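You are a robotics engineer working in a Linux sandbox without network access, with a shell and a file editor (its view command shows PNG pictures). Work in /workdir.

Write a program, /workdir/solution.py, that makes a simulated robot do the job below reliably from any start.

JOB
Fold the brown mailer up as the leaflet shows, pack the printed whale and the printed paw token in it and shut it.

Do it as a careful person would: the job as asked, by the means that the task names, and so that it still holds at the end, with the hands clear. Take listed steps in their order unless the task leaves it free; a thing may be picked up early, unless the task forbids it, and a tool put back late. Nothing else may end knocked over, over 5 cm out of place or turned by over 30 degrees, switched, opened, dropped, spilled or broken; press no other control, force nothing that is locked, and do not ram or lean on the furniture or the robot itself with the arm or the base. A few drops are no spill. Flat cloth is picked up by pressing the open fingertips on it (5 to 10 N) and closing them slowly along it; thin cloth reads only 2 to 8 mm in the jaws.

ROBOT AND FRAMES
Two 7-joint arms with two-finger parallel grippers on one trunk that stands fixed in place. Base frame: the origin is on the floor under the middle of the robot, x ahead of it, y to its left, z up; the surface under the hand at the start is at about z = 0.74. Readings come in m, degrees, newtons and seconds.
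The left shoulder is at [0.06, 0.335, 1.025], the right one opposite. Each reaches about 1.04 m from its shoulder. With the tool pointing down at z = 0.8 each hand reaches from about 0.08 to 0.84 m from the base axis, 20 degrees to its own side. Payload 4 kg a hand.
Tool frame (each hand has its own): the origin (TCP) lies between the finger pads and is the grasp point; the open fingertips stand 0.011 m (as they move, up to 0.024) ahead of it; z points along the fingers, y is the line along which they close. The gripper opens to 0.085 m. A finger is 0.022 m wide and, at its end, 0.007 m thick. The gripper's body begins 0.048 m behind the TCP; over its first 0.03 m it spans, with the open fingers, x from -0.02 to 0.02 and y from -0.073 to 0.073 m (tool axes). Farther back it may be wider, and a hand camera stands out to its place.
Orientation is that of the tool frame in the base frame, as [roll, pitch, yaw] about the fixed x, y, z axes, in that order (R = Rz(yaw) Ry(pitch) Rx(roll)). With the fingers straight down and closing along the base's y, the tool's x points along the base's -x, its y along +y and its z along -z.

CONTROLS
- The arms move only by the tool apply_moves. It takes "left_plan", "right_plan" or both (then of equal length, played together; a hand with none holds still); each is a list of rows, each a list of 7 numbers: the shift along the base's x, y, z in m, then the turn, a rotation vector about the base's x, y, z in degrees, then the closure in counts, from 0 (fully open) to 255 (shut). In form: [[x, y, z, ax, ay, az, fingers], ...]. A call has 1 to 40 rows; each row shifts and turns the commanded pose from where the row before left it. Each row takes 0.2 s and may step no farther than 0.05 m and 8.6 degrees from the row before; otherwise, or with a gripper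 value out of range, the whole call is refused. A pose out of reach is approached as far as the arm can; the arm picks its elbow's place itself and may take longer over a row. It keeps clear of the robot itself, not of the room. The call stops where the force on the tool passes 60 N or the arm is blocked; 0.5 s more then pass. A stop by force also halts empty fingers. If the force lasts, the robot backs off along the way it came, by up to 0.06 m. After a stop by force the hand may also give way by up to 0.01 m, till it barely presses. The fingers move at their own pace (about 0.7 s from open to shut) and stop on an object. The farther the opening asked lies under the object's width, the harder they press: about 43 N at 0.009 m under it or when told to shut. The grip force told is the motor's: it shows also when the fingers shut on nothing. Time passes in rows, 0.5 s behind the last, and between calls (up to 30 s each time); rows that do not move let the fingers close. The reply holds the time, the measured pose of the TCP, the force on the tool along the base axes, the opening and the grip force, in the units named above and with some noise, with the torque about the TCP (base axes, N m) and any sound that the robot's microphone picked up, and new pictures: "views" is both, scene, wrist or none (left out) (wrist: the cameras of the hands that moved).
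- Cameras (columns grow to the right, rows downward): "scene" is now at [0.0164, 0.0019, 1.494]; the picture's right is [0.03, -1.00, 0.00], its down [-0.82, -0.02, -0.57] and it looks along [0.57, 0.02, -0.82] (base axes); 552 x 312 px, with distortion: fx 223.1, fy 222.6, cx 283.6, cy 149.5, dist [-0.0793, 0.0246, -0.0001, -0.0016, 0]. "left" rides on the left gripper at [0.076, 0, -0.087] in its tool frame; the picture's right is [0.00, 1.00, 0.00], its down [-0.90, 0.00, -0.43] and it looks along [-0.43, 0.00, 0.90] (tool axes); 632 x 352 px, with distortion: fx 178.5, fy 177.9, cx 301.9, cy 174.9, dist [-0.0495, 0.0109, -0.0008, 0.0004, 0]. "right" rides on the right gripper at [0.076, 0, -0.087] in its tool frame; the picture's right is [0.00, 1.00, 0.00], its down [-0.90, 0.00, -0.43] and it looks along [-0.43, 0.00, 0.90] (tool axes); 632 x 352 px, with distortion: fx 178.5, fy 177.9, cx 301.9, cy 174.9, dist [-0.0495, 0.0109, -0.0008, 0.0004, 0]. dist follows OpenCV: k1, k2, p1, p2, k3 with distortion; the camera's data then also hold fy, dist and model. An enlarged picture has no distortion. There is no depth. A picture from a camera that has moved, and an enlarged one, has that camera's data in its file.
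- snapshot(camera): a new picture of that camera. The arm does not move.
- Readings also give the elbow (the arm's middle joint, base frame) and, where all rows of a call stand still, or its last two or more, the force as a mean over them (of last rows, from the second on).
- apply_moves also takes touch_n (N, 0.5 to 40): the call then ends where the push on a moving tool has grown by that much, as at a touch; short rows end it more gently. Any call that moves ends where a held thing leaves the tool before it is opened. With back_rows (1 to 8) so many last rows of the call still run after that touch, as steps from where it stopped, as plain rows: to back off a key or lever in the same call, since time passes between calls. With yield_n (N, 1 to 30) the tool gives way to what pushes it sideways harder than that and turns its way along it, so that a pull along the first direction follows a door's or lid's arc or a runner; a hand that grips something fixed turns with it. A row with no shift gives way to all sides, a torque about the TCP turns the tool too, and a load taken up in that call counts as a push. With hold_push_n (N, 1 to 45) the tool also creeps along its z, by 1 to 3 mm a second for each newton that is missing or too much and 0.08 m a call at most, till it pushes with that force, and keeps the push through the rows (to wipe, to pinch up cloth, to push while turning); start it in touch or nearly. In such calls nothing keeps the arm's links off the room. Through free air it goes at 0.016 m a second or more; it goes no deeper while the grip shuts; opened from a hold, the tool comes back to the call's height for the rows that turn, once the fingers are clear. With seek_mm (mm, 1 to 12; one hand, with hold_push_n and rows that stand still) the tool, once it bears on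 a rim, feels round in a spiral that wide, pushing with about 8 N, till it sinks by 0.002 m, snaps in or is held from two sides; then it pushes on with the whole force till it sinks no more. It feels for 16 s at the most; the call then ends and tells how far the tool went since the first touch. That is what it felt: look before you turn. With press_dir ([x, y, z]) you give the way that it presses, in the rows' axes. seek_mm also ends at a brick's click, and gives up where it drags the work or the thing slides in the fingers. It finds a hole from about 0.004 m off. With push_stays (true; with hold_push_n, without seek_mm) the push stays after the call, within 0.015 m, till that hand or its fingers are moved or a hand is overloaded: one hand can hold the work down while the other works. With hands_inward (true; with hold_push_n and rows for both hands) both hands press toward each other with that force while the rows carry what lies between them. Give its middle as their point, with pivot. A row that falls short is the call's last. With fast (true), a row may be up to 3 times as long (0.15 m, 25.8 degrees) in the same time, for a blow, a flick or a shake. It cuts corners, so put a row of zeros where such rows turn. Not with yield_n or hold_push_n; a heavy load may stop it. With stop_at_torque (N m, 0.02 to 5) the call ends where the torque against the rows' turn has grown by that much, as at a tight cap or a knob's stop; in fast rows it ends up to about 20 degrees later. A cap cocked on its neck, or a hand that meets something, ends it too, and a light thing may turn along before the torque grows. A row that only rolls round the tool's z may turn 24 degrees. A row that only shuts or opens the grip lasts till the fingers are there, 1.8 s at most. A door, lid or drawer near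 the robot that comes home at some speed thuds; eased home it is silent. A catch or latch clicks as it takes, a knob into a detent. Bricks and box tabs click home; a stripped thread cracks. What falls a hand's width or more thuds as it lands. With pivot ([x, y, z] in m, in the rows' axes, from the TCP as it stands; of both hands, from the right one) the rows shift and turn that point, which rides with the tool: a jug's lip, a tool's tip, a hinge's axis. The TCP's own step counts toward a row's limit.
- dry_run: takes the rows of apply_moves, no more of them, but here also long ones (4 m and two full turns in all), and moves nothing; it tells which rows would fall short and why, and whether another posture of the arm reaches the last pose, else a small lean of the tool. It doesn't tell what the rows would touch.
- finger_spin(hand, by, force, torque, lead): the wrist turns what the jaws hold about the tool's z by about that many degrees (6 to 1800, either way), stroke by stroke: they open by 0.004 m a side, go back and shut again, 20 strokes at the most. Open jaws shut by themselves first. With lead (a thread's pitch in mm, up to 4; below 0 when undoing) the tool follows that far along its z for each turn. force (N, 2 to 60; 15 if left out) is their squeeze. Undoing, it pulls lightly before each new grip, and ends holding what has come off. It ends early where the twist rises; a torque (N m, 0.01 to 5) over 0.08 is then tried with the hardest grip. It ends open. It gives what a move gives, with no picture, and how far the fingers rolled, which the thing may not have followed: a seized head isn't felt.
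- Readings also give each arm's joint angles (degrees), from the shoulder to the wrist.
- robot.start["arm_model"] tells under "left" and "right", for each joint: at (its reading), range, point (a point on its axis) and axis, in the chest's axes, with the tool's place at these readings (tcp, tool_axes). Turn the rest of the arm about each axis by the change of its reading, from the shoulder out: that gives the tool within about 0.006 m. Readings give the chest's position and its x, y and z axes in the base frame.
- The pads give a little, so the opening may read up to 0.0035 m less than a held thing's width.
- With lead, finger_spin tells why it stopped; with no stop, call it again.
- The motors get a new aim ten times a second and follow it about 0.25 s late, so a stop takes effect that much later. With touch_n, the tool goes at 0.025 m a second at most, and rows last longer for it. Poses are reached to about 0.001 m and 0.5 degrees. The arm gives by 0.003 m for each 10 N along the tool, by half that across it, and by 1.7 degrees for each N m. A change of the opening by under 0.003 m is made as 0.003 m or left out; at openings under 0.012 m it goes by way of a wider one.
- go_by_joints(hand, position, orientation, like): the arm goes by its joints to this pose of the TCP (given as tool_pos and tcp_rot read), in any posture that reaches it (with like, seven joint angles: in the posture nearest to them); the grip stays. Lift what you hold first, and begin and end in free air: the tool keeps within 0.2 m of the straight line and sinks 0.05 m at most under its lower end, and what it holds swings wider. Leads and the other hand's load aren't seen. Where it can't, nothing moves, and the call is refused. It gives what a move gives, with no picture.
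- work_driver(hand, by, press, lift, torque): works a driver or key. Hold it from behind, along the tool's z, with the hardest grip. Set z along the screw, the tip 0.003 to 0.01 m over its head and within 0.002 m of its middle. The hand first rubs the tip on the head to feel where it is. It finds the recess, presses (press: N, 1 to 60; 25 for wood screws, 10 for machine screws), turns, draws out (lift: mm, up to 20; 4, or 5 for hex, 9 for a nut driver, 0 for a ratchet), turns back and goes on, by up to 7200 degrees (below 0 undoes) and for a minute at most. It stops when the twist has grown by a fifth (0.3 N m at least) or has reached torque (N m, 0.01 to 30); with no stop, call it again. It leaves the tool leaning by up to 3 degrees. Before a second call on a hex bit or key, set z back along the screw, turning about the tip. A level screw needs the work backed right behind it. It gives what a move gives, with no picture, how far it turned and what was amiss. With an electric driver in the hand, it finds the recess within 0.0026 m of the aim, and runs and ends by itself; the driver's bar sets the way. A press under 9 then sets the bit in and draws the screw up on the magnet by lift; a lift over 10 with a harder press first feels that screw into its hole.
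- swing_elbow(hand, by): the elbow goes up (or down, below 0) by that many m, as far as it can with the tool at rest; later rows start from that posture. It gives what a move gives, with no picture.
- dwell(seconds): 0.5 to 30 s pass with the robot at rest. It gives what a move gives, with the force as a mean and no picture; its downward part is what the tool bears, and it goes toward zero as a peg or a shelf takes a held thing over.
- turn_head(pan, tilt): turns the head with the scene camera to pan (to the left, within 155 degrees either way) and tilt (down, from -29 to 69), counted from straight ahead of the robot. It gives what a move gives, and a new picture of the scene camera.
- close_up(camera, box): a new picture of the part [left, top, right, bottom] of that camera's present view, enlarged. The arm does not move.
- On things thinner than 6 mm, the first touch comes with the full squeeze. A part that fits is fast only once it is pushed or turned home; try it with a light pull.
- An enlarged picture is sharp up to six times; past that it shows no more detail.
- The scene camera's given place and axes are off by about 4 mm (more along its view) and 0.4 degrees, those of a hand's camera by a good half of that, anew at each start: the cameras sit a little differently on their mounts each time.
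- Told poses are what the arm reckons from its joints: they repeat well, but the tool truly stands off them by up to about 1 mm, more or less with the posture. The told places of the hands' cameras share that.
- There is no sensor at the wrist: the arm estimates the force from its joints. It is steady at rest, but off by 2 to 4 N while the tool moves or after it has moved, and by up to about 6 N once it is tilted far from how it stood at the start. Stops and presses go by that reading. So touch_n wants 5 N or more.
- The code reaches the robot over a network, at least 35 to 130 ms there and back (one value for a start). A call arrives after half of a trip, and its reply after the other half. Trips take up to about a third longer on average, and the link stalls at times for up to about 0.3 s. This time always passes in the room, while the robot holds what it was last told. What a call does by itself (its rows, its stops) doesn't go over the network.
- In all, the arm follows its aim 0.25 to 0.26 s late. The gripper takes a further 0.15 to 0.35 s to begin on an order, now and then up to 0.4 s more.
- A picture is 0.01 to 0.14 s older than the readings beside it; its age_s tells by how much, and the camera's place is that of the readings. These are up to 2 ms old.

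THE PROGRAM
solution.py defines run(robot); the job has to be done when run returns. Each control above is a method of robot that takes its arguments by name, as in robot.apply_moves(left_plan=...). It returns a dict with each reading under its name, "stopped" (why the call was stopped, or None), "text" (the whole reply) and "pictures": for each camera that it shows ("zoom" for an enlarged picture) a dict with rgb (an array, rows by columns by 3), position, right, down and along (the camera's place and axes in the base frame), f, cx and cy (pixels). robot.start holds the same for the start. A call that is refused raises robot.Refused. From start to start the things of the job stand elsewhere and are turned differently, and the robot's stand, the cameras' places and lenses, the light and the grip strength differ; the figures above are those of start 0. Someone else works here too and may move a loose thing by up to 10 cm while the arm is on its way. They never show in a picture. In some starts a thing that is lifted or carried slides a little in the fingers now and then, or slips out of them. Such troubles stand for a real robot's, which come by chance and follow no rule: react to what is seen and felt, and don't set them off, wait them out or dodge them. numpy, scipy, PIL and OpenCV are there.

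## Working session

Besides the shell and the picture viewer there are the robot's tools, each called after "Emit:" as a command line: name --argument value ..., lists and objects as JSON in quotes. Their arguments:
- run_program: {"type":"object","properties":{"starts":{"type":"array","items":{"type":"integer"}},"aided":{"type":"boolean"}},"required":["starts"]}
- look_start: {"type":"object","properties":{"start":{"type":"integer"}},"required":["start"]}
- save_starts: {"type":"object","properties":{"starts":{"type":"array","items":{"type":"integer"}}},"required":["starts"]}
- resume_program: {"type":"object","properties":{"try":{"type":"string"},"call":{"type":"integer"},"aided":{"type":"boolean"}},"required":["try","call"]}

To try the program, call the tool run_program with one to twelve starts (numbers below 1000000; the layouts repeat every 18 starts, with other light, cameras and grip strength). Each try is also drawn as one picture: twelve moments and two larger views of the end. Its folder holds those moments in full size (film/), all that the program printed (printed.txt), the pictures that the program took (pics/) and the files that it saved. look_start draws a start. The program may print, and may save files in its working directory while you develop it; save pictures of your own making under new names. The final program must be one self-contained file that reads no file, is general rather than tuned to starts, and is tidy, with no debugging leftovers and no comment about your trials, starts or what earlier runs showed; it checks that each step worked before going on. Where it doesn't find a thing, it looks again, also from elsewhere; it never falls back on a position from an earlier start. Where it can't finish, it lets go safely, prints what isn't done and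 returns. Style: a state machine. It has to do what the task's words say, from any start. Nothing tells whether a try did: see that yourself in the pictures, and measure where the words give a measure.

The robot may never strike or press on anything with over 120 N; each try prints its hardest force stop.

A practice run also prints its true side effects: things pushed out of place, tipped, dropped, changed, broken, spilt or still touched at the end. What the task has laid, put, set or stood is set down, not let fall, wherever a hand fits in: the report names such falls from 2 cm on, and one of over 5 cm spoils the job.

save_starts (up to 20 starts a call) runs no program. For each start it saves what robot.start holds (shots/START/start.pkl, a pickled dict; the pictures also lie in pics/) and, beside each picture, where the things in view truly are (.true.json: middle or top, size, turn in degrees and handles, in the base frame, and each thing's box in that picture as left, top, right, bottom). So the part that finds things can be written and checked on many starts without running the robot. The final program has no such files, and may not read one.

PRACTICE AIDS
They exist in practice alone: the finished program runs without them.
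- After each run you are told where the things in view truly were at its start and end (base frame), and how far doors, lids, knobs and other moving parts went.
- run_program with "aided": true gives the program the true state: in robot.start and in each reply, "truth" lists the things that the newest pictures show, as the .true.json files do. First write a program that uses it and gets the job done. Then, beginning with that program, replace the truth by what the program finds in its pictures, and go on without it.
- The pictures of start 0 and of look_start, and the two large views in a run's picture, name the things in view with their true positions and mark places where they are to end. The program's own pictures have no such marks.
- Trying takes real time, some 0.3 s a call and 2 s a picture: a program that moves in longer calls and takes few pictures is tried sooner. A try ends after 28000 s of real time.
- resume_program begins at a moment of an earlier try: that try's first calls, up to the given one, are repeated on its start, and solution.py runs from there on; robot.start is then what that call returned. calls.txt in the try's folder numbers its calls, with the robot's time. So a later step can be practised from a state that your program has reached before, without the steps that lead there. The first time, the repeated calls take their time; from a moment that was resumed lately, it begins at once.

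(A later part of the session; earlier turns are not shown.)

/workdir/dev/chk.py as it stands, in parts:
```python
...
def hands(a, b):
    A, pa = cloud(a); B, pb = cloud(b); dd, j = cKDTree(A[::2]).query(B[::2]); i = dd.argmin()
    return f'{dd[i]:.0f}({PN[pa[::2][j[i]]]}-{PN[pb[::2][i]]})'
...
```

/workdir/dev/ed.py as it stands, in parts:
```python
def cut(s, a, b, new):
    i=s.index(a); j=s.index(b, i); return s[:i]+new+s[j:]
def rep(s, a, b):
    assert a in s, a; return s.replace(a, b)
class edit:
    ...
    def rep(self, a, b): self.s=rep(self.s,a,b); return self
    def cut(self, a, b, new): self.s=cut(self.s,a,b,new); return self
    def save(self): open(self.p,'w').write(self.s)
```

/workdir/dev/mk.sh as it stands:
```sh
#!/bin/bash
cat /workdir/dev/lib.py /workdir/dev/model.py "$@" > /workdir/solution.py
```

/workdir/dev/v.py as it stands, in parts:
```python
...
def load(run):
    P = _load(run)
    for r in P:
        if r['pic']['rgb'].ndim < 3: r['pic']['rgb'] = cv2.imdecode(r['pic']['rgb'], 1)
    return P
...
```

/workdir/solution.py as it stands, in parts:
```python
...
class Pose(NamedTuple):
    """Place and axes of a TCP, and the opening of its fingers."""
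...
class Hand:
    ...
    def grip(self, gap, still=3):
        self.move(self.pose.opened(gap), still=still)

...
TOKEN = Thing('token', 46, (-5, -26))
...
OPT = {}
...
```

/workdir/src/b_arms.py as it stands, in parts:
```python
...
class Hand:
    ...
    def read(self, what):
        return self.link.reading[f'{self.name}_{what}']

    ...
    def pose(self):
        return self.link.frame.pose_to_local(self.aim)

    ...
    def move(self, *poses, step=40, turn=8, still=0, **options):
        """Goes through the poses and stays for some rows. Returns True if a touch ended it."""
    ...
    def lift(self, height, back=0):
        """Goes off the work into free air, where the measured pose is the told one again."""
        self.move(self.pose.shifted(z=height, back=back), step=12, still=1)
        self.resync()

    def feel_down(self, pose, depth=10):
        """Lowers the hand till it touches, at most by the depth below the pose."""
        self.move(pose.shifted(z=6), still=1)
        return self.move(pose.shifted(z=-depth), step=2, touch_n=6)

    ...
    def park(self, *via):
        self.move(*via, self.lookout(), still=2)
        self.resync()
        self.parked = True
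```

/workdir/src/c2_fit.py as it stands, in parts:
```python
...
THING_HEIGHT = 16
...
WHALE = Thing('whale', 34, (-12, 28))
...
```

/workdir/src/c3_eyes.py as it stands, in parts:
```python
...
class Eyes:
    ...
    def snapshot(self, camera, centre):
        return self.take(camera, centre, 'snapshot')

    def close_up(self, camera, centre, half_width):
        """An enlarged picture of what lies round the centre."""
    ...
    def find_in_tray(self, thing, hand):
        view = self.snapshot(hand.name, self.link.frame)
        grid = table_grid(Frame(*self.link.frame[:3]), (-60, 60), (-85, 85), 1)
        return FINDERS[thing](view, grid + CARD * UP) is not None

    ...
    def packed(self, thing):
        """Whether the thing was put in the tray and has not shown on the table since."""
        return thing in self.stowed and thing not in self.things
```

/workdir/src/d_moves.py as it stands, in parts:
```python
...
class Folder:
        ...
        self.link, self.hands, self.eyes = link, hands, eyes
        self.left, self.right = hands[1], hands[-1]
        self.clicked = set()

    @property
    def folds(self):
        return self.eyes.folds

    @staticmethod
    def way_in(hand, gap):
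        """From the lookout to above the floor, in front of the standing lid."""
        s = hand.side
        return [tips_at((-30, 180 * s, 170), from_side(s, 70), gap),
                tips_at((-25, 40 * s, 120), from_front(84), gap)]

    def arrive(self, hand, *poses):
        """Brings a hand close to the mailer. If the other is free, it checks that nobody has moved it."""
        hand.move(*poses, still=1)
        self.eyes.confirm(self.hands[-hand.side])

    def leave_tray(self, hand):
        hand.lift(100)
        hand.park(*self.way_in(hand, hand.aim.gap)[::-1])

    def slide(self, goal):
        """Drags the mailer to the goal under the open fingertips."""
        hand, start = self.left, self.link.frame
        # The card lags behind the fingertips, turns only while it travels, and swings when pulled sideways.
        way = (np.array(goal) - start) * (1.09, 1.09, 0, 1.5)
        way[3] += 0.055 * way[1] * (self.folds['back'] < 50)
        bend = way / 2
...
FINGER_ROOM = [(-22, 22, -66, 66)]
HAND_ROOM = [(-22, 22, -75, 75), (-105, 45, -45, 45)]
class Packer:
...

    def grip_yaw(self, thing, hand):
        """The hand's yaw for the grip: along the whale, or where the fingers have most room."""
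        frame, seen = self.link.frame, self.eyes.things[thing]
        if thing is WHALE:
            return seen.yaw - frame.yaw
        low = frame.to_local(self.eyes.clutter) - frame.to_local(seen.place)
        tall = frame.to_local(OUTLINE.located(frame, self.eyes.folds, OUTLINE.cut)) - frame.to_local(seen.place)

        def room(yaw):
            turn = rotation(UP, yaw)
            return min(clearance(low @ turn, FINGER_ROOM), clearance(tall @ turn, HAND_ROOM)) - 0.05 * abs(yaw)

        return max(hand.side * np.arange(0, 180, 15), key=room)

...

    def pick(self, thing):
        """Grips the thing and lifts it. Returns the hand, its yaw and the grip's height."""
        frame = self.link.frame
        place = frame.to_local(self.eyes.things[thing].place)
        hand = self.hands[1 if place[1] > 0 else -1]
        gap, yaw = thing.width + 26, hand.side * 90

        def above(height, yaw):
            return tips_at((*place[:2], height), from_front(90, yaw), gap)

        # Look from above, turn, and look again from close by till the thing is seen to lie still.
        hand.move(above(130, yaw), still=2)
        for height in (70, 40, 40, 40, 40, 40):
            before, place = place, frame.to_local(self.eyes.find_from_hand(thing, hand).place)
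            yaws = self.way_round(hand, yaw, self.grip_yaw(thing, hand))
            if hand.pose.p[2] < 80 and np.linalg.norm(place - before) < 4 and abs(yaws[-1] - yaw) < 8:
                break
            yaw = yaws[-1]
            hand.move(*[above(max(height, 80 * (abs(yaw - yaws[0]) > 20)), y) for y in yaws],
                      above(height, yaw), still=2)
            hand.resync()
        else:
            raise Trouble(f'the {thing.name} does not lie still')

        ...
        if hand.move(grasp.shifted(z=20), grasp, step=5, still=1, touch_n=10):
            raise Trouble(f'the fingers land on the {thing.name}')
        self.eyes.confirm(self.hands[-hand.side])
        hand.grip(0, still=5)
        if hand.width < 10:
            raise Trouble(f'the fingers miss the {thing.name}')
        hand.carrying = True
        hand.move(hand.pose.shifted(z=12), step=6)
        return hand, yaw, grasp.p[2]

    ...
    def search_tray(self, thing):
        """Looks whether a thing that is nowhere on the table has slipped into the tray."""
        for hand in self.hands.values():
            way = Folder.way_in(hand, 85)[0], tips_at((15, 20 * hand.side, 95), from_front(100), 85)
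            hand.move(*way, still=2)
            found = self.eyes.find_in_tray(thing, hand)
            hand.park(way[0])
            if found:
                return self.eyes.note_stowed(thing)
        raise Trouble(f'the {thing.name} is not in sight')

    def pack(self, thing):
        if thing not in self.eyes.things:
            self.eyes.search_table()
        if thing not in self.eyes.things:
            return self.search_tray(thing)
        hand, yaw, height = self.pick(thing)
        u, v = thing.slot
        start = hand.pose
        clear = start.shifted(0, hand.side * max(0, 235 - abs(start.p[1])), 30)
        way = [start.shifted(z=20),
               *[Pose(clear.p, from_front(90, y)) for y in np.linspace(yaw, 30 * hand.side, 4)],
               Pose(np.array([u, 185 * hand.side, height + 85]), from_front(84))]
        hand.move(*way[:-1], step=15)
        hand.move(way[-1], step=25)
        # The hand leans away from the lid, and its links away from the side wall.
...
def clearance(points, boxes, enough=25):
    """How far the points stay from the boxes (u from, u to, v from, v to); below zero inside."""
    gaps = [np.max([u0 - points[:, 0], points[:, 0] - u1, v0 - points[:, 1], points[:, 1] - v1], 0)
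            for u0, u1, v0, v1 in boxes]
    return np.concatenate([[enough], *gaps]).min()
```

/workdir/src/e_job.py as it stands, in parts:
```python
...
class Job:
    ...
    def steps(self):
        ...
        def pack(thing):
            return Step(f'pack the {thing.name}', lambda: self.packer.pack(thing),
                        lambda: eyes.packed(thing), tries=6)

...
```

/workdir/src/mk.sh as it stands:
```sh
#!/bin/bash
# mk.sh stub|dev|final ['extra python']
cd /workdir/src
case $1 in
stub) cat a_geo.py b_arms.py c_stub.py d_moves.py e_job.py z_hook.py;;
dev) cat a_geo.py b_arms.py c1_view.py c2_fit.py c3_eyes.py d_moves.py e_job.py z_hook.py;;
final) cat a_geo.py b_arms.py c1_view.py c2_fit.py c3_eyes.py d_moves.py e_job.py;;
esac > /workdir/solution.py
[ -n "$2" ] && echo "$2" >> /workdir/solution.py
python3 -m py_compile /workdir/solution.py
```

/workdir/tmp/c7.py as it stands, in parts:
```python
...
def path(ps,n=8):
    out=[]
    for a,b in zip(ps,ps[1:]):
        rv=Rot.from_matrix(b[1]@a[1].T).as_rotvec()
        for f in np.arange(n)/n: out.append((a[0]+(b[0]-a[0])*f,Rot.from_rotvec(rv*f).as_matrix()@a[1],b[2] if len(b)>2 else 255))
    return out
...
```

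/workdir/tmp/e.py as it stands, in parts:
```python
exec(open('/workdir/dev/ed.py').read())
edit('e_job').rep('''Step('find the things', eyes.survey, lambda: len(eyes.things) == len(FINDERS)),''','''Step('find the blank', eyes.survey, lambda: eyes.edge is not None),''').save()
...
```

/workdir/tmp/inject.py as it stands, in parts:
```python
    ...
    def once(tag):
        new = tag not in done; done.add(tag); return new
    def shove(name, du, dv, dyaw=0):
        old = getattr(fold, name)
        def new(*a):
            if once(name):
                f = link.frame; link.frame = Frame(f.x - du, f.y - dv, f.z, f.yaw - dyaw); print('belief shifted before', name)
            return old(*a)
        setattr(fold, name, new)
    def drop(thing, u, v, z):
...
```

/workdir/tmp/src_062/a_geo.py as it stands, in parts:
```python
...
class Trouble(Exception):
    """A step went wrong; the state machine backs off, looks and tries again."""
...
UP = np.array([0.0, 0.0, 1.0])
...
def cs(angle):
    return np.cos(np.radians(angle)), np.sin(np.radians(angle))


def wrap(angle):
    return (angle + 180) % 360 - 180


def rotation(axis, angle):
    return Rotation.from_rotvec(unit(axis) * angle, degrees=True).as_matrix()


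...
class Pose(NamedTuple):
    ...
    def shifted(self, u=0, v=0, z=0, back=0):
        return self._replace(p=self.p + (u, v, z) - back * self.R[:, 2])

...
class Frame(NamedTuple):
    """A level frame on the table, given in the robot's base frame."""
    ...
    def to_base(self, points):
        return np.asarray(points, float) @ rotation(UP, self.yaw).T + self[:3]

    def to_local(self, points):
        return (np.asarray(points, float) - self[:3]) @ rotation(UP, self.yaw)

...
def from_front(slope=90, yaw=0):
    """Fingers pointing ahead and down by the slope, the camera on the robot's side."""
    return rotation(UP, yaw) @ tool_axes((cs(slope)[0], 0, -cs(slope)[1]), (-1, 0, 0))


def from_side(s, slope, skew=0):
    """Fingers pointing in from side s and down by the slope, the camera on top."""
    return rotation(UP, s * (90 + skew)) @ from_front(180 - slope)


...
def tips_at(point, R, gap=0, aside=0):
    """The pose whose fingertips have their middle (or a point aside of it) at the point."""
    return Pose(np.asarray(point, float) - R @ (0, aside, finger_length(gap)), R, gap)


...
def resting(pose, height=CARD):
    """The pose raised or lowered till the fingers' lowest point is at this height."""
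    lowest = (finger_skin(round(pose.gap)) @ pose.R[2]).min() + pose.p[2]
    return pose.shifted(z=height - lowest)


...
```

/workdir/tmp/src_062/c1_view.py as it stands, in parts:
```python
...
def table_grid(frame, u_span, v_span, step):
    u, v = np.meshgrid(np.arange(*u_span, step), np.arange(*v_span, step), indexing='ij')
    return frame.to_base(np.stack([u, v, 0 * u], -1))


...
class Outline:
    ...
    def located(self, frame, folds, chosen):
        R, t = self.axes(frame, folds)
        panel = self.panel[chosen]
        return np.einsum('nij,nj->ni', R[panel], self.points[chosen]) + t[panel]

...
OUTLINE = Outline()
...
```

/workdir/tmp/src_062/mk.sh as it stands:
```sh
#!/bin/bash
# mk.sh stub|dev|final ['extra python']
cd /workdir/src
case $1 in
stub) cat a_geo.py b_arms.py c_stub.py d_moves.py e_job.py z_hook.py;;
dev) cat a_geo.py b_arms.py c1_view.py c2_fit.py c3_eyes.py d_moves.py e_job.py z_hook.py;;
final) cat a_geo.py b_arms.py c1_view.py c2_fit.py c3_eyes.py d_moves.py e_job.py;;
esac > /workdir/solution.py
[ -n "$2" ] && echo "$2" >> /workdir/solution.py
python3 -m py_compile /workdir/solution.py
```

```bash
cd /workdir; cat tmp/inject.py; ls runs/063_start45; grep -n "== pack" runs/063_start45/log.txt | head; awk '/== pack the whale/{f=1} f' runs/063_start45/log.txt | cut -c1-210 | sed 's/ > .* M(/ M(/; s/J\[[^]]*\]//' | head -60
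```

```text
OPT.update(truth=0, tries=6, print=0)
def _setup(job):
    c = DEV.T['brown mailer']['centre']; key = round(c[0] * 1000), round(c[1] * 1000)
    kind = KINDS[min(KINDS, key=lambda k: np.hypot(k[0] - key[0], k[1] - key[1]))]; print('inject', kind)
    fold, link, done = job.folder, job.link, set()
    def once(tag):
        new = tag not in done; done.add(tag); return new
    def shove(name, du, dv, dyaw=0):
        old = getattr(fold, name)
        def new(*a):
            if once(name):
                f = link.frame; link.frame = Frame(f.x - du, f.y - dv, f.z, f.yaw - dyaw); print('belief shifted before', name)
            return old(*a)
        setattr(fold, name, new)
    def drop(thing, u, v, z):
        old = job.packer.pick
        def pick(t):
            r = old(t)
            if t is thing and once(thing):
                hand, yaw, h = r; s = hand.side; p = hand.pose.p + 30 * UP
                hand.move(*[Pose(p, from_front(90, y)) for y in np.linspace(yaw, 30 * s, 4)], Pose(np.array([-12, 200 * s, h + 85]), from_front(84)), step=15)
                hand.move(Pose(np.array([-12, v, h + 85]), from_front(84)), Pose(np.array([u, v, h + z]), from_front(84)), step=25, still=1)
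                hand.carrying = False; hand.grip(hand.width + 12); hand.move(hand.pose.shifted(z=85 - z), step=15); hand.carrying = True; print('dropped', t.name); hand.grip(0, still=6)
            return r
        job.packer.pick = pick
    if kind == 'a': drop(WHALE, -12, 20, 40); drop(TOKEN, 40, -175, 15)
    if kind == 'b': drop(WHALE, 20, 180, 15); drop(TOKEN, -12, -22, 40)
    if kind == 'c': drop(WHALE, -20, 135, 15); drop(TOKEN, -12, -130, 15); shove('shut', 30, 40, 50)
OPT['setup'] = _setup
KINDS = {(491,-26): 'a', (484,7): 'b', (476,-149): 'c'}
calls.txt
film
film.png
log.txt
pics
pics.pkl
printed.txt
solution.py
270:== pack the whale
298:== pack the whale
316:== pack the whale
334:== pack the whale
352:== pack the whale
370:== pack the whale
== pack the whale
#236 t518 pick:1365<pick:1767 L[ 88. 290. 149.] F[ 2. -2. -0.] w60.0  M(477,-45,741,1,t0)
#237 t0 take:809<snapshot:817 M(477,-45,741,1,t0)
#238 t520 pick:1372<pick:1767 L[ 90. 290. 88.] F[ 1. -1. 0.] w60.0  M(477,-45,741,1,t0)
#239 t0 take:809<snapshot:817 M(477,-45,741,1,t0)
#240 t523 pick:1372<pick:1767 L[ 88. 290. 59.] F[ 0. -2. 1.] w60.0  M(477,-45,741,1,t0)
#241 t0 take:809<snapshot:817 M(477,-45,741,1,t0)
#242 t525 pick:1379<pick:1767 L[ 88. 291. 26.] F[ 1. -1. 2.] w60.0  M(477,-45,741,1,t0)
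#243 t0 take:809<snapshot:817 M(477,-45,741,1,t0)
still pack the whale right 0.95 0.38
#244 t527 grip:333<pick:1382 L[ 88. 291. 27.] F[ 1. -0. 5.] w33.6  M(477,-45,741,1,t0)
#245 t528 pick:1386<pick:1767 L[ 89. 290. 38.] F[ 2. -2. -1.] w33.6  M(477,-45,741,1,t0)
#246 t534 pick:1770<pick:1767 L[-13. 200. 111.] F[2. 0. 2.] w33.6  M(477,-45,741,1,t0)
#247 t536 pick:1771<pick:1767 L[-21. 135. 41.] F[ 1. -2. 3.] w33.6  M(477,-45,741,1,t0)
#248 t537 grip:333<pick:1772 L[-20. 135. 41.] F[ 1. -2. 2.] w45.6  M(477,-45,741,1,t0)
#249 t539 pick:1772<pick:1767 L[-21. 135. 111.] F[-1. -1. 1.] w45.6  M(477,-45,741,1,t0)
#250 t542 grip:333<pick:1772 L[-21. 135. 111.] F[-0. -1. 1.] w0.0  M(477,-45,741,1,t0)
#251 t543 wait:252<grip:333 M(477,-45,741,1,t0)
#252 t545 lift:337<back_off:1564 L[-27. 134. 181.] F[ 2. -1. 0.] w0.0  M(477,-45,741,1,t0)
#253 t548 lift:337<back_off:1566 L[-27. 135. 270.] F[-0. -1. 1.] w0.0  M(477,-45,741,1,t0)
#254 t549 back_off:1567<attempt:1578 L[ 6. 316. 271.] F[ 1. -2. 0.] w0.0  M(477,-45,741,1,t0)
#255 t552 by_joints:357<back_off:1569 L[ 6. 316. 209.] F[0. 1. 4.] w0.0  M(477,-45,741,1,t0)
#256 t554 park:369<back_off:1570 L[ 5. 315. 211.] F[0. 1. 3.] w59.7  M(477,-45,741,1,t0)
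#257 t0 take:809<close_up:829 M(477,-45,741,1,t0)
#258 t0 take:809<close_up:829 M(477,-45,741,1,t0)
#259 t0 take:809<close_up:829 M(477,-45,741,1,t0)
#260 t0 take:809<close_up:829 M(477,-45,741,1,t0)
#260 t554 pack the whale: FR=90 BA=89 LFE=89 LBE=89 LO=90 LT=94 LI=85 RFE=89 RBE=89 RO=90 RT=94 RI=85 M(477,-45,741,1,t0) | err [-0.1 -1. 0. ] LI+5 RT-4 RI+5 w[ -7. 139. 8.]y0t0 p[ 26. -354. 8.]y-86t0 fit0.89
== pack the whale
#261 t557 pick:1365<pick:1767 L[-20. 139. 148.] F[ 1. -1. 1.] w59.7  M(477,-45,741,1,t0)
#262 t0 take:809<snapshot:817 M(477,-45,741,1,t0)
#263 t561 pick:1372<pick:1767 L[-21. 141. 88.] F[ 1. -0. 4.] w59.7  M(477,-45,741,1,t0)
#264 t0 take:809<snapshot:817 M(477,-45,741,1,t0)
#265 t564 pick:1372<pick:1767 L[-19. 139. 59.] F[ 1. -1. 2.] w59.7  M(477,-45,741,1,t0)
#266 t0 take:809<snapshot:817 M(477,-45,741,1,t0)
#267 t566 pick:1379<pick:1767 L[-20. 138. 36.] F[ 1. -0. -0.] w59.7  || stopped in row 8 (left hand): touch's line, as far along as the tool got > FR=90 BA=89 LFE=90 LBE=90 LO=90 LT=9
#268 t568 lift:337<back_off:1564 L[-20. 139. 108.] F[ 0. -1. 1.] w59.7  M(477,-46,741,1,t0)
#269 t571 lift:337<back_off:1566 L[-20. 139. 269.] F[ 1. -1. 1.] w59.7  M(477,-46,741,1,t0)
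#270 t573 back_off:1567<attempt:1578 L[ 4. 316. 269.] F[ 1. -3. 1.] w59.7  M(477,-46,741,1,t0)
#271 t576 by_joints:357<back_off:1569 L[ 6. 316. 210.] F[-2. 0. 4.] w59.7  M(477,-46,741,1,t0)
#272 t577 park:369<back_off:1570 L[ 6. 316. 211.] F[-2. 0. 4.] w59.7  M(477,-46,741,1,t0)
#273 t0 take:809<close_up:829 M(477,-46,741,1,t0)
#274 t0 take:809<close_up:829 M(477,-46,741,1,t0)
#275 t0 take:809<close_up:829 M(477,-46,741,1,t0)
#276 t0 take:809<close_up:829 M(477,-46,741,1,t0)
#276 t577 pack the whale: FR=90 BA=89 LFE=90 LBE=90 LO=90 LT=94 LI=85 RFE=89 RBE=89 RO=90 RT=94 RI=85 M(477,-46,741,1,t0) | err [-0.1 -1.1 0. ] LI+5 RT-4 RI+5 w[ -7. 140. 8.]y0t0 p[ 26. -353. 8.]y-86t0 fit0.89
== pack the whale
#277 t581 pick:1365<pick:1767 L[-21. 140. 149.] F[ 2. -0. 1.] w59.7  M(477,-46,741,1,t0)
#278 t0 take:809<snapshot:817 M(477,-46,741,1,t0)
#279 t585 pick:1372<pick:1767 L[-21. 142. 89.] F[ 1. -2. 2.] w59.7  M(477,-46,741,1,t0)
#280 t0 take:809<snapshot:817 M(477,-46,741,1,t0)
#281 t587 pick:1372<pick:1767 L[-20. 140. 59.] F[ 1. -1. 2.] w59.7  M(477,-46,741,1,t0)
#282 t0 take:809<snapshot:817 M(477,-46,741,1,t0)
#283 t589 pick:1379<pick:1767 L[-19. 140. 36.] F[ 1. -1. 4.] w59.7  || stopped in row 7 (left hand): touch's line, as far along as the tool got > FR=90 BA=89 LFE=90 LBE=90 LO=90 LT=94
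#284 t591 lift:337<back_off:1564 L[-20. 141. 106.] F[ 0. -2. 2.] w59.7  M(477,-47,741,1,t0)
#285 t595 lift:337<back_off:1566 L[-20. 141. 271.] F[ 2. -1. -0.] w59.7  M(477,-47,741,1,t0)
#286 t596 back_off:1567<attempt:1578 L[ 5. 316. 269.] F[ 2. -1. 1.] w59.7  M(477,-47,741,1,t0)
#287 t599 by_joints:357<back_off:1569 L[ 5. 316. 210.] F[0. 4. 2.] w59.7  M(477,-47,741,1,t0)
#288 t600 park:369<back_off:1570 L[ 6. 316. 210.] F[1. 4. 2.] w59.7  M(477,-47,741,1,t0)
#289 t0 take:809<close_up:829 M(477,-47,741,1,t0)
```

```bash
cd /workdir; for r in 25 26; do echo "#### $r"; awk '/== pack the whale/{f=1} /== crease the tuck/{f=0} f' runs/063_start$r/log.txt | sed 's/ > .* M(/ M(/; s/J\[[^]]*\]//' | grep -E "^==|pack the|M\(" | awk '{m=$0; sub(/.*M\(/,"",m); sub(/\).*/,"",m); if (m!=p || /^==/ || /err/) print; p=m}' | cut -c1-60,140-330 | head -30; done
```

```text
#### 25
== pack the whale
#238 t512 pick:1365<pick:1767 L[ 71. 265. 150.] F[-1. -1. -0
still pack the whale right 0.94 0.36
#246 t521 grip:333<pick:1382 L[ 70. 267. 27.] F[-0. -1. -0.]
#262 t548 pack the whale: FR=90 BA=89 LFE=89 LBE=89 LO=90 LT-0.1] RI+5 RT-4 LI+5 LT-4 whale!256 w[ 3. 21. 11.]y-3t0 p[ 64. -321. 8.]y-55t0 fit0.91
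== pack the whale
#263 t551 pick:1365<pick:1767 L[ 70. 266. 149.] F[-1. -2. 1.
#273 t560 pack the whale: FR=90 BA=89 LFE=89 LBE=89 LO=90 LT-0.1] RI+5 RT-4 LI+5 LT-4 whale!999 w[ 3. 21. 11.]y-3t0 p[ 64. -321. 8.]y-55t0 fit0.90
== pack the whale
#274 t563 search_table:948<pack:1413 L[-36. 427. 255.] F[-1.
#284 t577 search_tray:1404<pack:1415 L[ 17. 21. 106.] F[-1. 
#286 t581 park:369<search_tray:1406 L[ -6. 317. 209.] F[-1. 
#290 t581 pack the whale: FR=90 BA=90 LFE=89 LBE=89 LO=90 LT0.5] RI+5 RT-4 LI+5 LT-4 w[ 1. 23. 11.]y-18t0 p[ 128. -277. 8.]y-55t0 fit0.88
== pack the token
#291 t586 pick:1365<pick:1767 R[ 130. -275. 145.] F[-0. -0. 
still pack the token left 0.85 0.36
#299 t597 grip:333<pick:1382 R[ 130. -275. 25.] F[-2. 0. -0.
#304 t607 pick:1772<pack:1416 R[ 40. -176. 110.] F[-1. 0. -1
#315 t622 pack the token: FR=90 BA=90 LFE=89 LBE=89 LO=90 LT0.4] RI+5 RT-4 LI+5 LT-4 w[-0. 24. 11.]y-18t0 p[ 40. -177. 8.]y-57t0 fit0.86
== pack the token
#316 t626 pick:1365<pick:1767 R[ 42. -179. 145.] F[-1. 1. -1
still pack the token left 0.81 0.26
#324 t637 grip:333<pick:1382 R[ 42. -178. 25.] F[-0. 0. -1.]
#337 t659 pack the token: FR=90 BA=90 LFE=89 LBE=89 LO=90 LT-0.4] RI+5 RT-4 LI+5 LT-4 w[ 1. 27. 11.]y-20t0 p[ -5. -32. 11.]y-28t0 fit0.88
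#### 26
== pack the whale
#236 t524 pick:1365<pick:1767 L[ 54. 340. 149.] F[ 2. 1. -2.
still pack the whale right 0.90 0.37
#244 t538 grip:333<pick:1382 L[ 53. 339. 26.] F[3. 2. 2.] w3
#261 t570 pack the whale: FR=90 BA=89 LFE=89 LBE=89 LO=90 LT0.4] RI+5 RT-4 LI+5 LT-4 w[ 31. 182. 8.]y-3t0 p[ 78. -264. 8.]y-72t0 fit0.91
== pack the whale
#262 t573 pick:1365<pick:1767 L[ 18. 183. 148.] F[2. 2. 1.] 
still pack the whale right 0.89 0.31
#270 t585 grip:333<pick:1382 L[ 18. 183. 27.] F[3. 2. 1.] w3
#283 t607 pack the whale: FR=90 BA=89 LFE=89 LBE=89 LO=90 LT.4] RI+5 RT-4 LI+5 LT-4 w[ 5. 35. 11.]y8t0 p[ 78. -264. 8.]y-72t0 fit0.91
== pack the token
#284 t611 pick:1365<pick:1767 R[ 76. -263. 146.] F[ 0. -1. -
still pack the token left 0.91 0.35
#292 t622 grip:333<pick:1382 R[ 77. -265. 24.] F[ 1. 0. -1.]
#308 t650 pack the token: FR=90 BA=89 LFE=89 LBE=89 LO=90 LT0.5] RI+5 RT-4 LI+5 LT-4 w[ 5. 35. 11.]y8t0 token!256 p[-10. -24. 11.]y-74t0 fit0.91
== pack the token
#309 t654 pick:1365<pick:1767 R[ 77. -264. 146.] F[ 0. -1. -
#319 t663 pack the token: FR=90 BA=89 LFE=89 LBE=89 LO=90 LT0.5] RI+5 RT-4 LI+5 LT-4 w[ 5. 35. 11.]y8t0 token!999 p[-10. -24. 11.]y-74t0 fit0.91
== pack the token
#320 t666 search_table:948<pack:1413 L[-16. 425. 255.] F[3. 
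#330 t680 search_tray:1404<pack:1415 L[ 17. 19. 105.] F[ 5. 
#332 t685 park:369<search_tray:1406 L[ 14. 316. 209.] F[3. 1
#336 t685 pack the token: FR=90 BA=90 LFE=89 LBE=89 LO=90 LT2 1.5] RW-6 RI+5 RT-4 LI+5 LT-4 w[ 5. 36. 11.]y-11t0 p[-10. -23. 11.]y-93t0 fit0.60
```

```bash
cd /workdir; for r in 25 26; do echo "#### $r"; awk '/search_table/{f=1} /== crease the tuck/{f=0} f' runs/063_start$r/log.txt | sed 's/ > .* M(/ M(/' | grep -v "take:" | cut -c1-170 | head -9; done; python3 - <<'E'
import pickle
p=pickle.load(open('/workdir/runs/063_start45/pics.pkl','rb'))
print([ (i,r['n'],r['cam']) for i,r in enumerate(p) if 262<=r['n']<=266])
E
ls runs/063_start45/film; ls runs/063_start45/pics | tail -3
```

```text
#### 25
#274 t563 search_table:948<pack:1413 L[-36. 427. 255.] F[-1. 0. 2.] w59.7 J[-77 65 -75 81 5 87 99] M(475,22,741,-1,t0)
#275 t565 search_table:948<pack:1413 R[ -25. -426. 255.] F[-0. 1. -2.] w60.4 J[-78 76 -93 88 19 82 81] M(475,22,741,-1,t0)
#276 t566 turn_head:803<search_table:950 M(475,22,741,-1,t0)
#278 t567 turn_head:803<search_table:950 M(475,22,741,-1,t0)
#280 t569 turn_head:803<search_table:950 M(475,22,741,-1,t0)
#282 t571 park:369<search_table:953 L[ -6. 316. 211.] F[-2. 0. 3.] w59.7 J[-69 66 -73 94 4 67 96] M(475,22,741,-1,t0)
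#283 t572 park:369<search_table:953 R[ 5. -317. 210.] F[-1. -0. -1.] w60.4 J[-68 77 -89 98 22 64 75] M(475,22,741,-1,t0)
#284 t577 search_tray:1404<pack:1415 L[ 17. 21. 106.] F[-1. -2. 0.] w84.5 J[ 3 61 -61 76 44 78 118] M(493,1,744,-17,t2)
#286 t581 park:369<search_tray:1406 L[ -6. 317. 209.] F[-1. -0. 2.] w59.7 J[-70 67 -74 94 5 66 96] M(492,2,741,-17,t0)
#### 26
#320 t666 search_table:948<pack:1413 L[-16. 425. 255.] F[3. 1. 1.] w59.6 J[-77 63 -76 92 3 76 97] M(473,-40,741,2,t0)
#321 t668 search_table:948<pack:1413 R[ -44. -426. 255.] F[ 2. -0. 0.] w60.5 J[-77 66 -74 77 5 90 101] M(473,-40,741,2,t0)
#322 t669 turn_head:803<search_table:950 M(473,-40,741,2,t0)
#324 t671 turn_head:803<search_table:950 M(473,-40,741,2,t0)
#326 t672 turn_head:803<search_table:950 M(473,-40,741,2,t0)
#328 t674 park:369<search_table:953 L[ 14. 316. 210.] F[ 4. -0. 2.] w59.6 J[-65 64 -74 100 3 57 94] M(473,-40,741,2,t0)
#329 t676 park:369<search_table:953 R[ -13. -316. 210.] F[ 1. -1. -1.] w60.5 J[-70 67 -73 91 5 70 97] M(473,-40,741,2,t0)
#330 t680 search_tray:1404<pack:1415 L[ 17. 19. 105.] F[ 5. 3. -0.] w84.5 J[ 12 62 -56 68 40 78 114] M(497,-59,742,-17,t1)
#332 t685 park:369<search_tray:1406 L[ 14. 316. 209.] F[3. 1. 2.] w59.6 J[-66 65 -74 101 4 57 93] M(497,-59,741,-17,t0)
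[(71, 262, 'left'), (72, 264, 'left'), (73, 266, 'left')]
00_0s.png
01_27s.png
02_62s.png
03_89s.png
04_117s.png
05_164s.png
06_221s.png
07_287s.png
08_363s.png
09_457s.png
10_566s.png
11_670s.png
382_zoom.png
383_zoom.json
383_zoom.png
```

```bash
cd /workdir; rm -rf tmp/src_063; cp -r src tmp/src_063; cat dev/ed.py; python3 - <<'E'
exec(open('dev/ed.py').read())
e=edit('d_moves')
e.cut('''    def grip_yaw(self, thing, hand):''','''    @staticmethod
    def way_round(''','''    def plan_grip(self, thing, hand):
        """The hand's yaw, along the whale or where there is most room, and how far it stays from the mailer."""
        frame, seen = self.link.frame, self.eyes.things[thing]
        low = frame.to_local(self.eyes.clutter) - frame.to_local(seen.place)
        tall = frame.to_local(OUTLINE.located(frame, self.eyes.folds, OUTLINE.cut)) - frame.to_local(seen.place)

        def room(yaw):
            turn = rotation(UP, yaw)
            return min(clearance(low @ turn, FINGER_ROOM), clearance(tall @ turn, HAND_ROOM)) - 0.05 * abs(yaw)

        best = seen.yaw - frame.yaw if thing is WHALE else max(hand.side * np.arange(0, 180, 15), key=room)
        return best, clearance(tall @ rotation(UP, best), HAND_ROOM)

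''')
e.rep('''    def pick(self, thing):
        """Grips the thing and lifts it. Returns the hand, its yaw and the grip's height."""
        frame = self.link.frame
        place = frame.to_local(self.eyes.things[thing].place)
        hand = self.hands[1 if place[1] > 0 else -1]
        gap, yaw''','''    @staticmethod
    def draw_clear(hand, place):
        """Drags a thing that lies too close to the mailer for a grip away under the fingertips."""
        on_top = resting(tips_at((place[0], place[1] - 4 * hand.side, 0), from_side(hand.side, 45)), THING_HEIGHT)
        hand.move(on_top.shifted(z=25, back=70), on_top.shifted(z=25), still=2)
        if hand.feel_down(on_top, 6):
            way = np.clip(215 - abs(place[1]), 40, 100)
            hand.move(hand.pose.shifted(v=way * hand.side), step=6, still=1, hold_push_n=8, press_dir=[0, 0, -1])
        hand.lift(50)
        hand.park()

    def pick(self, thing, hand, place):
        """Grips the thing and lifts it. Returns the hand's yaw and the grip's height."""
        frame = self.link.frame
        gap, yaw''')
e.rep('''            yaws = self.way_round(hand, yaw, self.grip_yaw(thing, hand))
''','''            goal, room = self.plan_grip(thing, hand)
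            if room < -5:
                raise Trouble(f'the {thing.name} lies too close to the mailer')
            yaws = self.way_round(hand, yaw, goal)
''')
e.rep('''        return hand, yaw, grasp.p[2]''','''        return yaw, grasp.p[2]''')
e.rep('''tips_at((15, 20 * hand.side, 95), from_front(100), 85)''','''tips_at((10, 20 * hand.side, 235), from_front(100), 85)''')
e.rep('''        hand, yaw, height = self.pick(thing)
''','''        place = self.link.frame.to_local(self.eyes.things[thing].place)
        hand = self.hands[1 if place[1] > 0 else -1]
        if self.plan_grip(thing, hand)[1] < 0:
            return self.draw_clear(hand, place)
        yaw, height = self.pick(thing, hand, place)
''')
e.save()
e=edit('c3_eyes')
e.rep('''        view = self.snapshot(hand.name, self.link.frame)
        grid = table_grid(Frame(*self.link.frame[:3]), (-60, 60), (-85, 85), 1)''','''        view = self.close_up(hand.name, self.link.frame.to_base((0, 0, 0)), 220)
        grid = table_grid(Frame(*self.link.frame[:3]), (-60, 60), (-85, 85), 1)''')
e.save()
e=edit('e_job')
e.rep("lambda: eyes.packed(thing), tries=6)","lambda: eyes.packed(thing), tries=9)")
e.save()
E
cat src/c1_view.py | sed -n 1,125p
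```

```text
def cut(s, a, b, new):
    i=s.index(a); j=s.index(b, i); return s[:i]+new+s[j:]
def rep(s, a, b):
    assert a in s, a; return s.replace(a, b)
class edit:
    def __init__(self, name): self.p=f'/workdir/src/{name}.py'; self.s=open(self.p).read()
    def rep(self, a, b): self.s=rep(self.s,a,b); return self
    def cut(self, a, b, new): self.s=cut(self.s,a,b,new); return self
    def save(self): open(self.p,'w').write(self.s)
# ---------------------------------------------------------------------------------- pictures

GREY = 120
WHITE = 250


class View:
    """A picture and its camera. The mount is the camera's error: a shift and a turn in its axes."""

    def __init__(self, camera, picture, mount, table_edge=0):
        self.camera, self.picture, self.table_edge = camera, picture, table_edge
        self.rgb = cv2.GaussianBlur(picture['rgb'].astype(np.float32), (0, 0), 0.7)
        # Where the red is burnt out, it is made up as on card, whose green lies midway between red and blue.
        red, green, blue = np.moveaxis(self.rgb, -1, 0)
        red += np.clip((red - WHITE) / 3, 0, 1) * np.maximum(2 * green - blue - red, 0)
        self.exposure = np.ones(3)
        self.focal = np.array([picture['f'], picture.get('fy', picture['f'])])
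        self.centre = np.array([picture['cx'], picture['cy']])
        self.set_mount(mount)

    def set_mount(self, mount):
        axes = np.column_stack([self.picture[name] for name in ('right', 'down', 'along')])
        self.origin = np.array(self.picture['position']) * 1000 + axes @ mount[:3]
        self.axes = axes @ Rotation.from_rotvec(mount[3:], degrees=True).as_matrix()

    def project(self, points):
        ahead = (points - self.origin) @ self.axes
        x, y = np.moveaxis(np.clip(ahead[..., :2] / np.maximum(ahead[..., 2:], 1), -3, 3), -1, 0)
        if self.picture.get('dist') is not None:
            k1, k2, p1, p2, k3 = self.picture['dist']
            r2 = x * x + y * y
            gain = 1 + r2 * (k1 + r2 * (k2 + r2 * k3))
            x, y = (x * gain + 2 * p1 * x * y + p2 * (r2 + 2 * x * x),
                    y * gain + 2 * p2 * x * y + p1 * (r2 + 2 * y * y))
        return np.stack([x, y], -1) * self.focal + self.centre

    def colours(self, pixels):
        """The colours at a two-dimensional array of places; black outside the picture."""
        return cv2.remap(self.rgb, pixels.astype(np.float32), None, cv2.INTER_LINEAR)

    def within(self, pixels, margin):
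        size = np.array(self.rgb.shape[1::-1])
        return ((pixels > margin) & (pixels < size - 1 - margin)).all(-1)

    def blot(self, points):
        """Paints the table's grey over what lies between these points."""
        hull = cv2.convexHull(self.project(points).round().astype(np.int32))
        cv2.fillConvexPoly(self.rgb, hull, (GREY,) * 3)
        cv2.polylines(self.rgb, [hull], True, (GREY,) * 3, 3)

    def balance(self, points):
        """Makes the table grey: many of these points lie on it, and it is cooler than card."""
        pixels = self.project(points)
        colours = self.colours(pixels[None])[0][self.within(pixels, 2)]
        colours = colours[colours.sum(1) > 0.7 * np.median(colours.sum(1))]
        tint = warmth(colours)
        crowd = (np.abs(tint[:, None] - tint) < 0.015).sum(1) * (tint > -0.12) * np.exp(-tint / 0.08)
        grey = np.median(colours[np.abs(tint - tint[crowd.argmax()]) < 0.015], 0)
        self.exposure = grey / GREY
        self.rgb /= self.exposure


def warmth(rgb):
    """Red against blue, whatever the brightness: about 0.2 on card and 0 on the table."""
    return (rgb[..., 0] - rgb[..., 2]) / (rgb.sum(-1) + 20)


def table_grid(frame, u_span, v_span, step):
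    u, v = np.meshgrid(np.arange(*u_span, step), np.arange(*v_span, step), indexing='ij')
    return frame.to_base(np.stack([u, v, 0 * u], -1))


class Contour(NamedTuple):
    """Points of the outline as one camera sees them."""
    chosen: np.ndarray      # their indices
    pixels: np.ndarray
    normals: np.ndarray     # outward, in the picture
    free: np.ndarray        # no card lies behind, so the edge shows in warmth
    shade: np.ndarray       # how far a step in brightness counts as the edge


class Outline:
    """Points along the edges of all panels, and which of them a camera sees."""

    def __init__(self):
        self.names = list(PANELS)
        rows = []
        for index, (name, panel) in enumerate(PANELS.items()):
            kin = [other for key, other in PANELS.items() if key == panel.parent or other.parent == name]
            for start, end in zip(panel.outline, np.roll(panel.outline, -1, 0)):
                along = unit(end - start)
                out = along[::-1] * (1, -1)
                out *= np.sign(out @ (start - panel.outline.mean(0)))
                count = int(np.linalg.norm(end - start) / 6)
                for point in np.linspace(start, end, 2 * count + 1)[1::2]:
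                    cut = all(outside(other.outline, point[None] + out)[0] > 0 for other in kin)
                    rows += [(index, cut, face, *point, CARD / 2 * (1 + face), *along, 0, *out, 0)
                             for face in (-1, 1)]
        rows = np.array(rows)
        self.panel, self.cut, self.face = rows[:, 0].astype(int), rows[:, 1] > 0, rows[:, 2:3]
        self.points, self.along, self.out = rows[:, 3:6], rows[:, 6:9], rows[:, 9:12]

    def axes(self, frame, folds):
        """Each panel's axes and origin in the base frame."""
        R, t = (np.array(part) for part in zip(*(placed(name, folds) for name in self.names)))
        return rotation(UP, frame.yaw) @ R, frame.to_base(t)

    def located(self, frame, folds, chosen):
        R, t = self.axes(frame, folds)
        panel = self.panel[chosen]
        return np.einsum('nij,nj->ni', R[panel], self.points[chosen]) + t[panel]

    def hits(self, axes, origin, points):
        """How far beyond each point the ray from the origin first meets card."""
        rays = points - origin
        first = np.full(len(points), np.inf)
        for panel, R, t in zip(PANELS.values(), *axes):
            start, way = (origin - t) @ R, rays @ R
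            share = (CARD / 2 - start[2]) / (way[:, 2] + 1e-9)
            inside = outside(panel.outline, start + share[:, None] * way) < 0
            first = np.where(inside, np.minimum(first, share), first)
        return (first - 1) * np.linalg.norm(rays, axis=1)

    def seen(self, view, frame, folds):
        """The points of the mailer's contour that this view should show."""
```

```bash
cd /workdir; src/mk.sh dev "OPT.update(truth=0, tries=4, print=0)"; cat > dev/room.py <<'E'
import pickle, glob, sys, re, numpy as np
sys.path.insert(0,'/workdir'); import solution as S
seen={}
for d in sorted(glob.glob('/workdir/runs/0[56]*_start*')):
    try: P=pickle.load(open(d+'/pics.pkl','rb'))
    except Exception: continue
    r=[x for x in P if x['step'].startswith('roll the right')]
    if not r or 'brown mailer' not in P[0]['T']: continue
    r=r[-1]; T=r['T']; f=S.Frame(*r['frame']); n=int(d.split('start')[1])
    tall0=f.to_local(S.OUTLINE.located(f,S.TRAY,S.OUTLINE.cut)); o=[]
    for name in ('printed whale','printed paw token'):
        t=T[name]; p=np.array([t['centre'][0]*1000,t['centre'][1]*1000,740])
        if 'whale' in name: p[:2]-=15*np.array(S.cs(t['yaw']))
        l=f.to_local(p); s=1 if l[1]>0 else -1
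        ys=[t['yaw']-f.yaw] if 'whale' in name else s*np.arange(0,180,15)
        o.append(f"{l[:2].round()} y{S.wrap(ys[0]):.0f} room {max(S.clearance((tall0-l)@S.rotation(S.UP,y),S.HAND_ROOM,999) for y in ys):.0f}")
    c=P[0]['T']['brown mailer']['centre']
    seen[n%18]=(n,(round(c[0]*1000),round(c[1]*1000)),o)
for k in sorted(seen): print(k,*seen[k][:2],*seen[k][2])
E
python3 dev/room.py
```

```text
0 18 (540, -32) [ 89. 337.] y154 room 134 [  93. -310.] y0 room 117
1 19 (539, -43) [140. 284.] y-83 room 106 [ 136. -348.] y0 room 165
2 20 (477, 76) [143. 299.] y148 room 123 [ 114. -270.] y0 room 84
3 21 (478, -91) [ 39. 311.] y29 room 95 [  53. -293.] y0 room 96
4 22 (532, -9) [116. 328.] y-94 room 164 [  98. -294.] y0 room 104
5 23 (555, 61) [140. 309.] y96 room 72 [ 107. -256.] y0 room 69
6 24 (475, 31) [ 73. 281.] y-53 room 69 [  31. -250.] y0 room 55
7 25 (491, -26) [ 67. 267.] y111 room 25 [  68. -318.] y0 room 121
8 26 (484, 7) [ 52. 339.] y-67 room 151 [  75. -264.] y0 room 68
9 45 (476, -149) [ 86. 290.] y122 room 73 [  28. -352.] y0 room 155
10 28 (539, -69) [ 83. 271.] y42 room 43 [ 116. -387.] y0 room 198
11 29 (536, -16) [143. 317.] y-166 room 113 [ 114. -323.] y0 room 135
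12 30 (580, 17) [ 95. 311.] y-8 room 119 [ 133. -368.] y0 room 184
13 31 (482, -8) [ 96. 246.] y79 room 25 [  16. -347.] y0 room 151
14 32 (497, -72) [ 52. 376.] y-106 room 199 [  69. -275.] y0 room 78
16 34 (476, 178) [ 81. 371.] y-45 room 131 [  36. -233.] y0 room 42
17 35 (535, -61) [124. 314.] y105 room 73 [ 135. -320.] y0 room 138
```

```bash
cd /workdir; python3 - <<'E'
s=open('tmp/inject.py').read()
i=s.index("    def drop("); 
s=s[:i]+'''    def drop(thing, u, v, z, yaw_=0):
        old = job.packer.pick
        def pick(t, hand, place):
            r = old(t, hand, place)
            if t is thing and once(thing):
                yaw, h = r; s = hand.side; p = hand.pose.p + 30 * UP; R = from_front(84) if not yaw_ else from_front(90, yaw_)
                hand.move(*[Pose(p, from_front(90, y)) for y in np.linspace(yaw, 30 * s, 4)], Pose(np.array([-12, 230 * s, h + 85]), from_front(84)), step=15)
                hand.move(Pose(np.array([u, 230 * s, h + 85]), R), Pose(np.array([u, v, h + 85]), R), Pose(np.array([u, v, h + z]), R), step=25, still=1)
                hand.carrying = False; hand.grip(hand.width + 12); hand.move(hand.pose.shifted(z=85 - z), step=15); hand.carrying = True; print('dropped', t.name); hand.grip(0, still=6)
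            return r
        job.packer.pick = pick
    if kind == 'a': drop(WHALE, -12, 20, 40); drop(TOKEN, -10, -114, 50)
    if kind == 'b': drop(WHALE, -5, 110, 50); drop(TOKEN, -12, -22, 40)
    if kind == 'c': drop(WHALE, -20, 135, 15); drop(TOKEN, -12, -130, 15); shove('shut', 30, 40, 50)
    if kind == 'd': drop(WHALE, -25, 175, 15, 80); drop(TOKEN, 10, -160, 15)
    if kind == 'e': drop(WHALE, -12, 120, 85); drop(TOKEN, -12, -98, 85)
    if kind == 'f': drop(WHALE, -12, 84, 85); drop(TOKEN, -12, -62, 85)
OPT['setup'] = _setup
KINDS = {(491,-26): 'a', (484,7): 'b', (476,-149): 'c', (532,-9): 'd', (539,-43): 'e', (477,76): 'f'}
'''
open('tmp/inject.py','w').write(s)
E
src/mk.sh dev "$(cat tmp/inject.py)"; sed -i 's/OPT.update(truth=0, tries=6, print=0)/OPT.update(truth=0, tries=6, print=0)/' solution.py; tail -5 solution.py
```

```text
    if kind == 'd': drop(WHALE, -25, 175, 15, 80); drop(TOKEN, 10, -160, 15)
    if kind == 'e': drop(WHALE, -12, 120, 85); drop(TOKEN, -12, -98, 85)
    if kind == 'f': drop(WHALE, -12, 84, 85); drop(TOKEN, -12, -62, 85)
OPT['setup'] = _setup
KINDS = {(491,-26): 'a', (484,7): 'b', (476,-149): 'c', (532,-9): 'd', (539,-43): 'e', (477,76): 'f'}
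```

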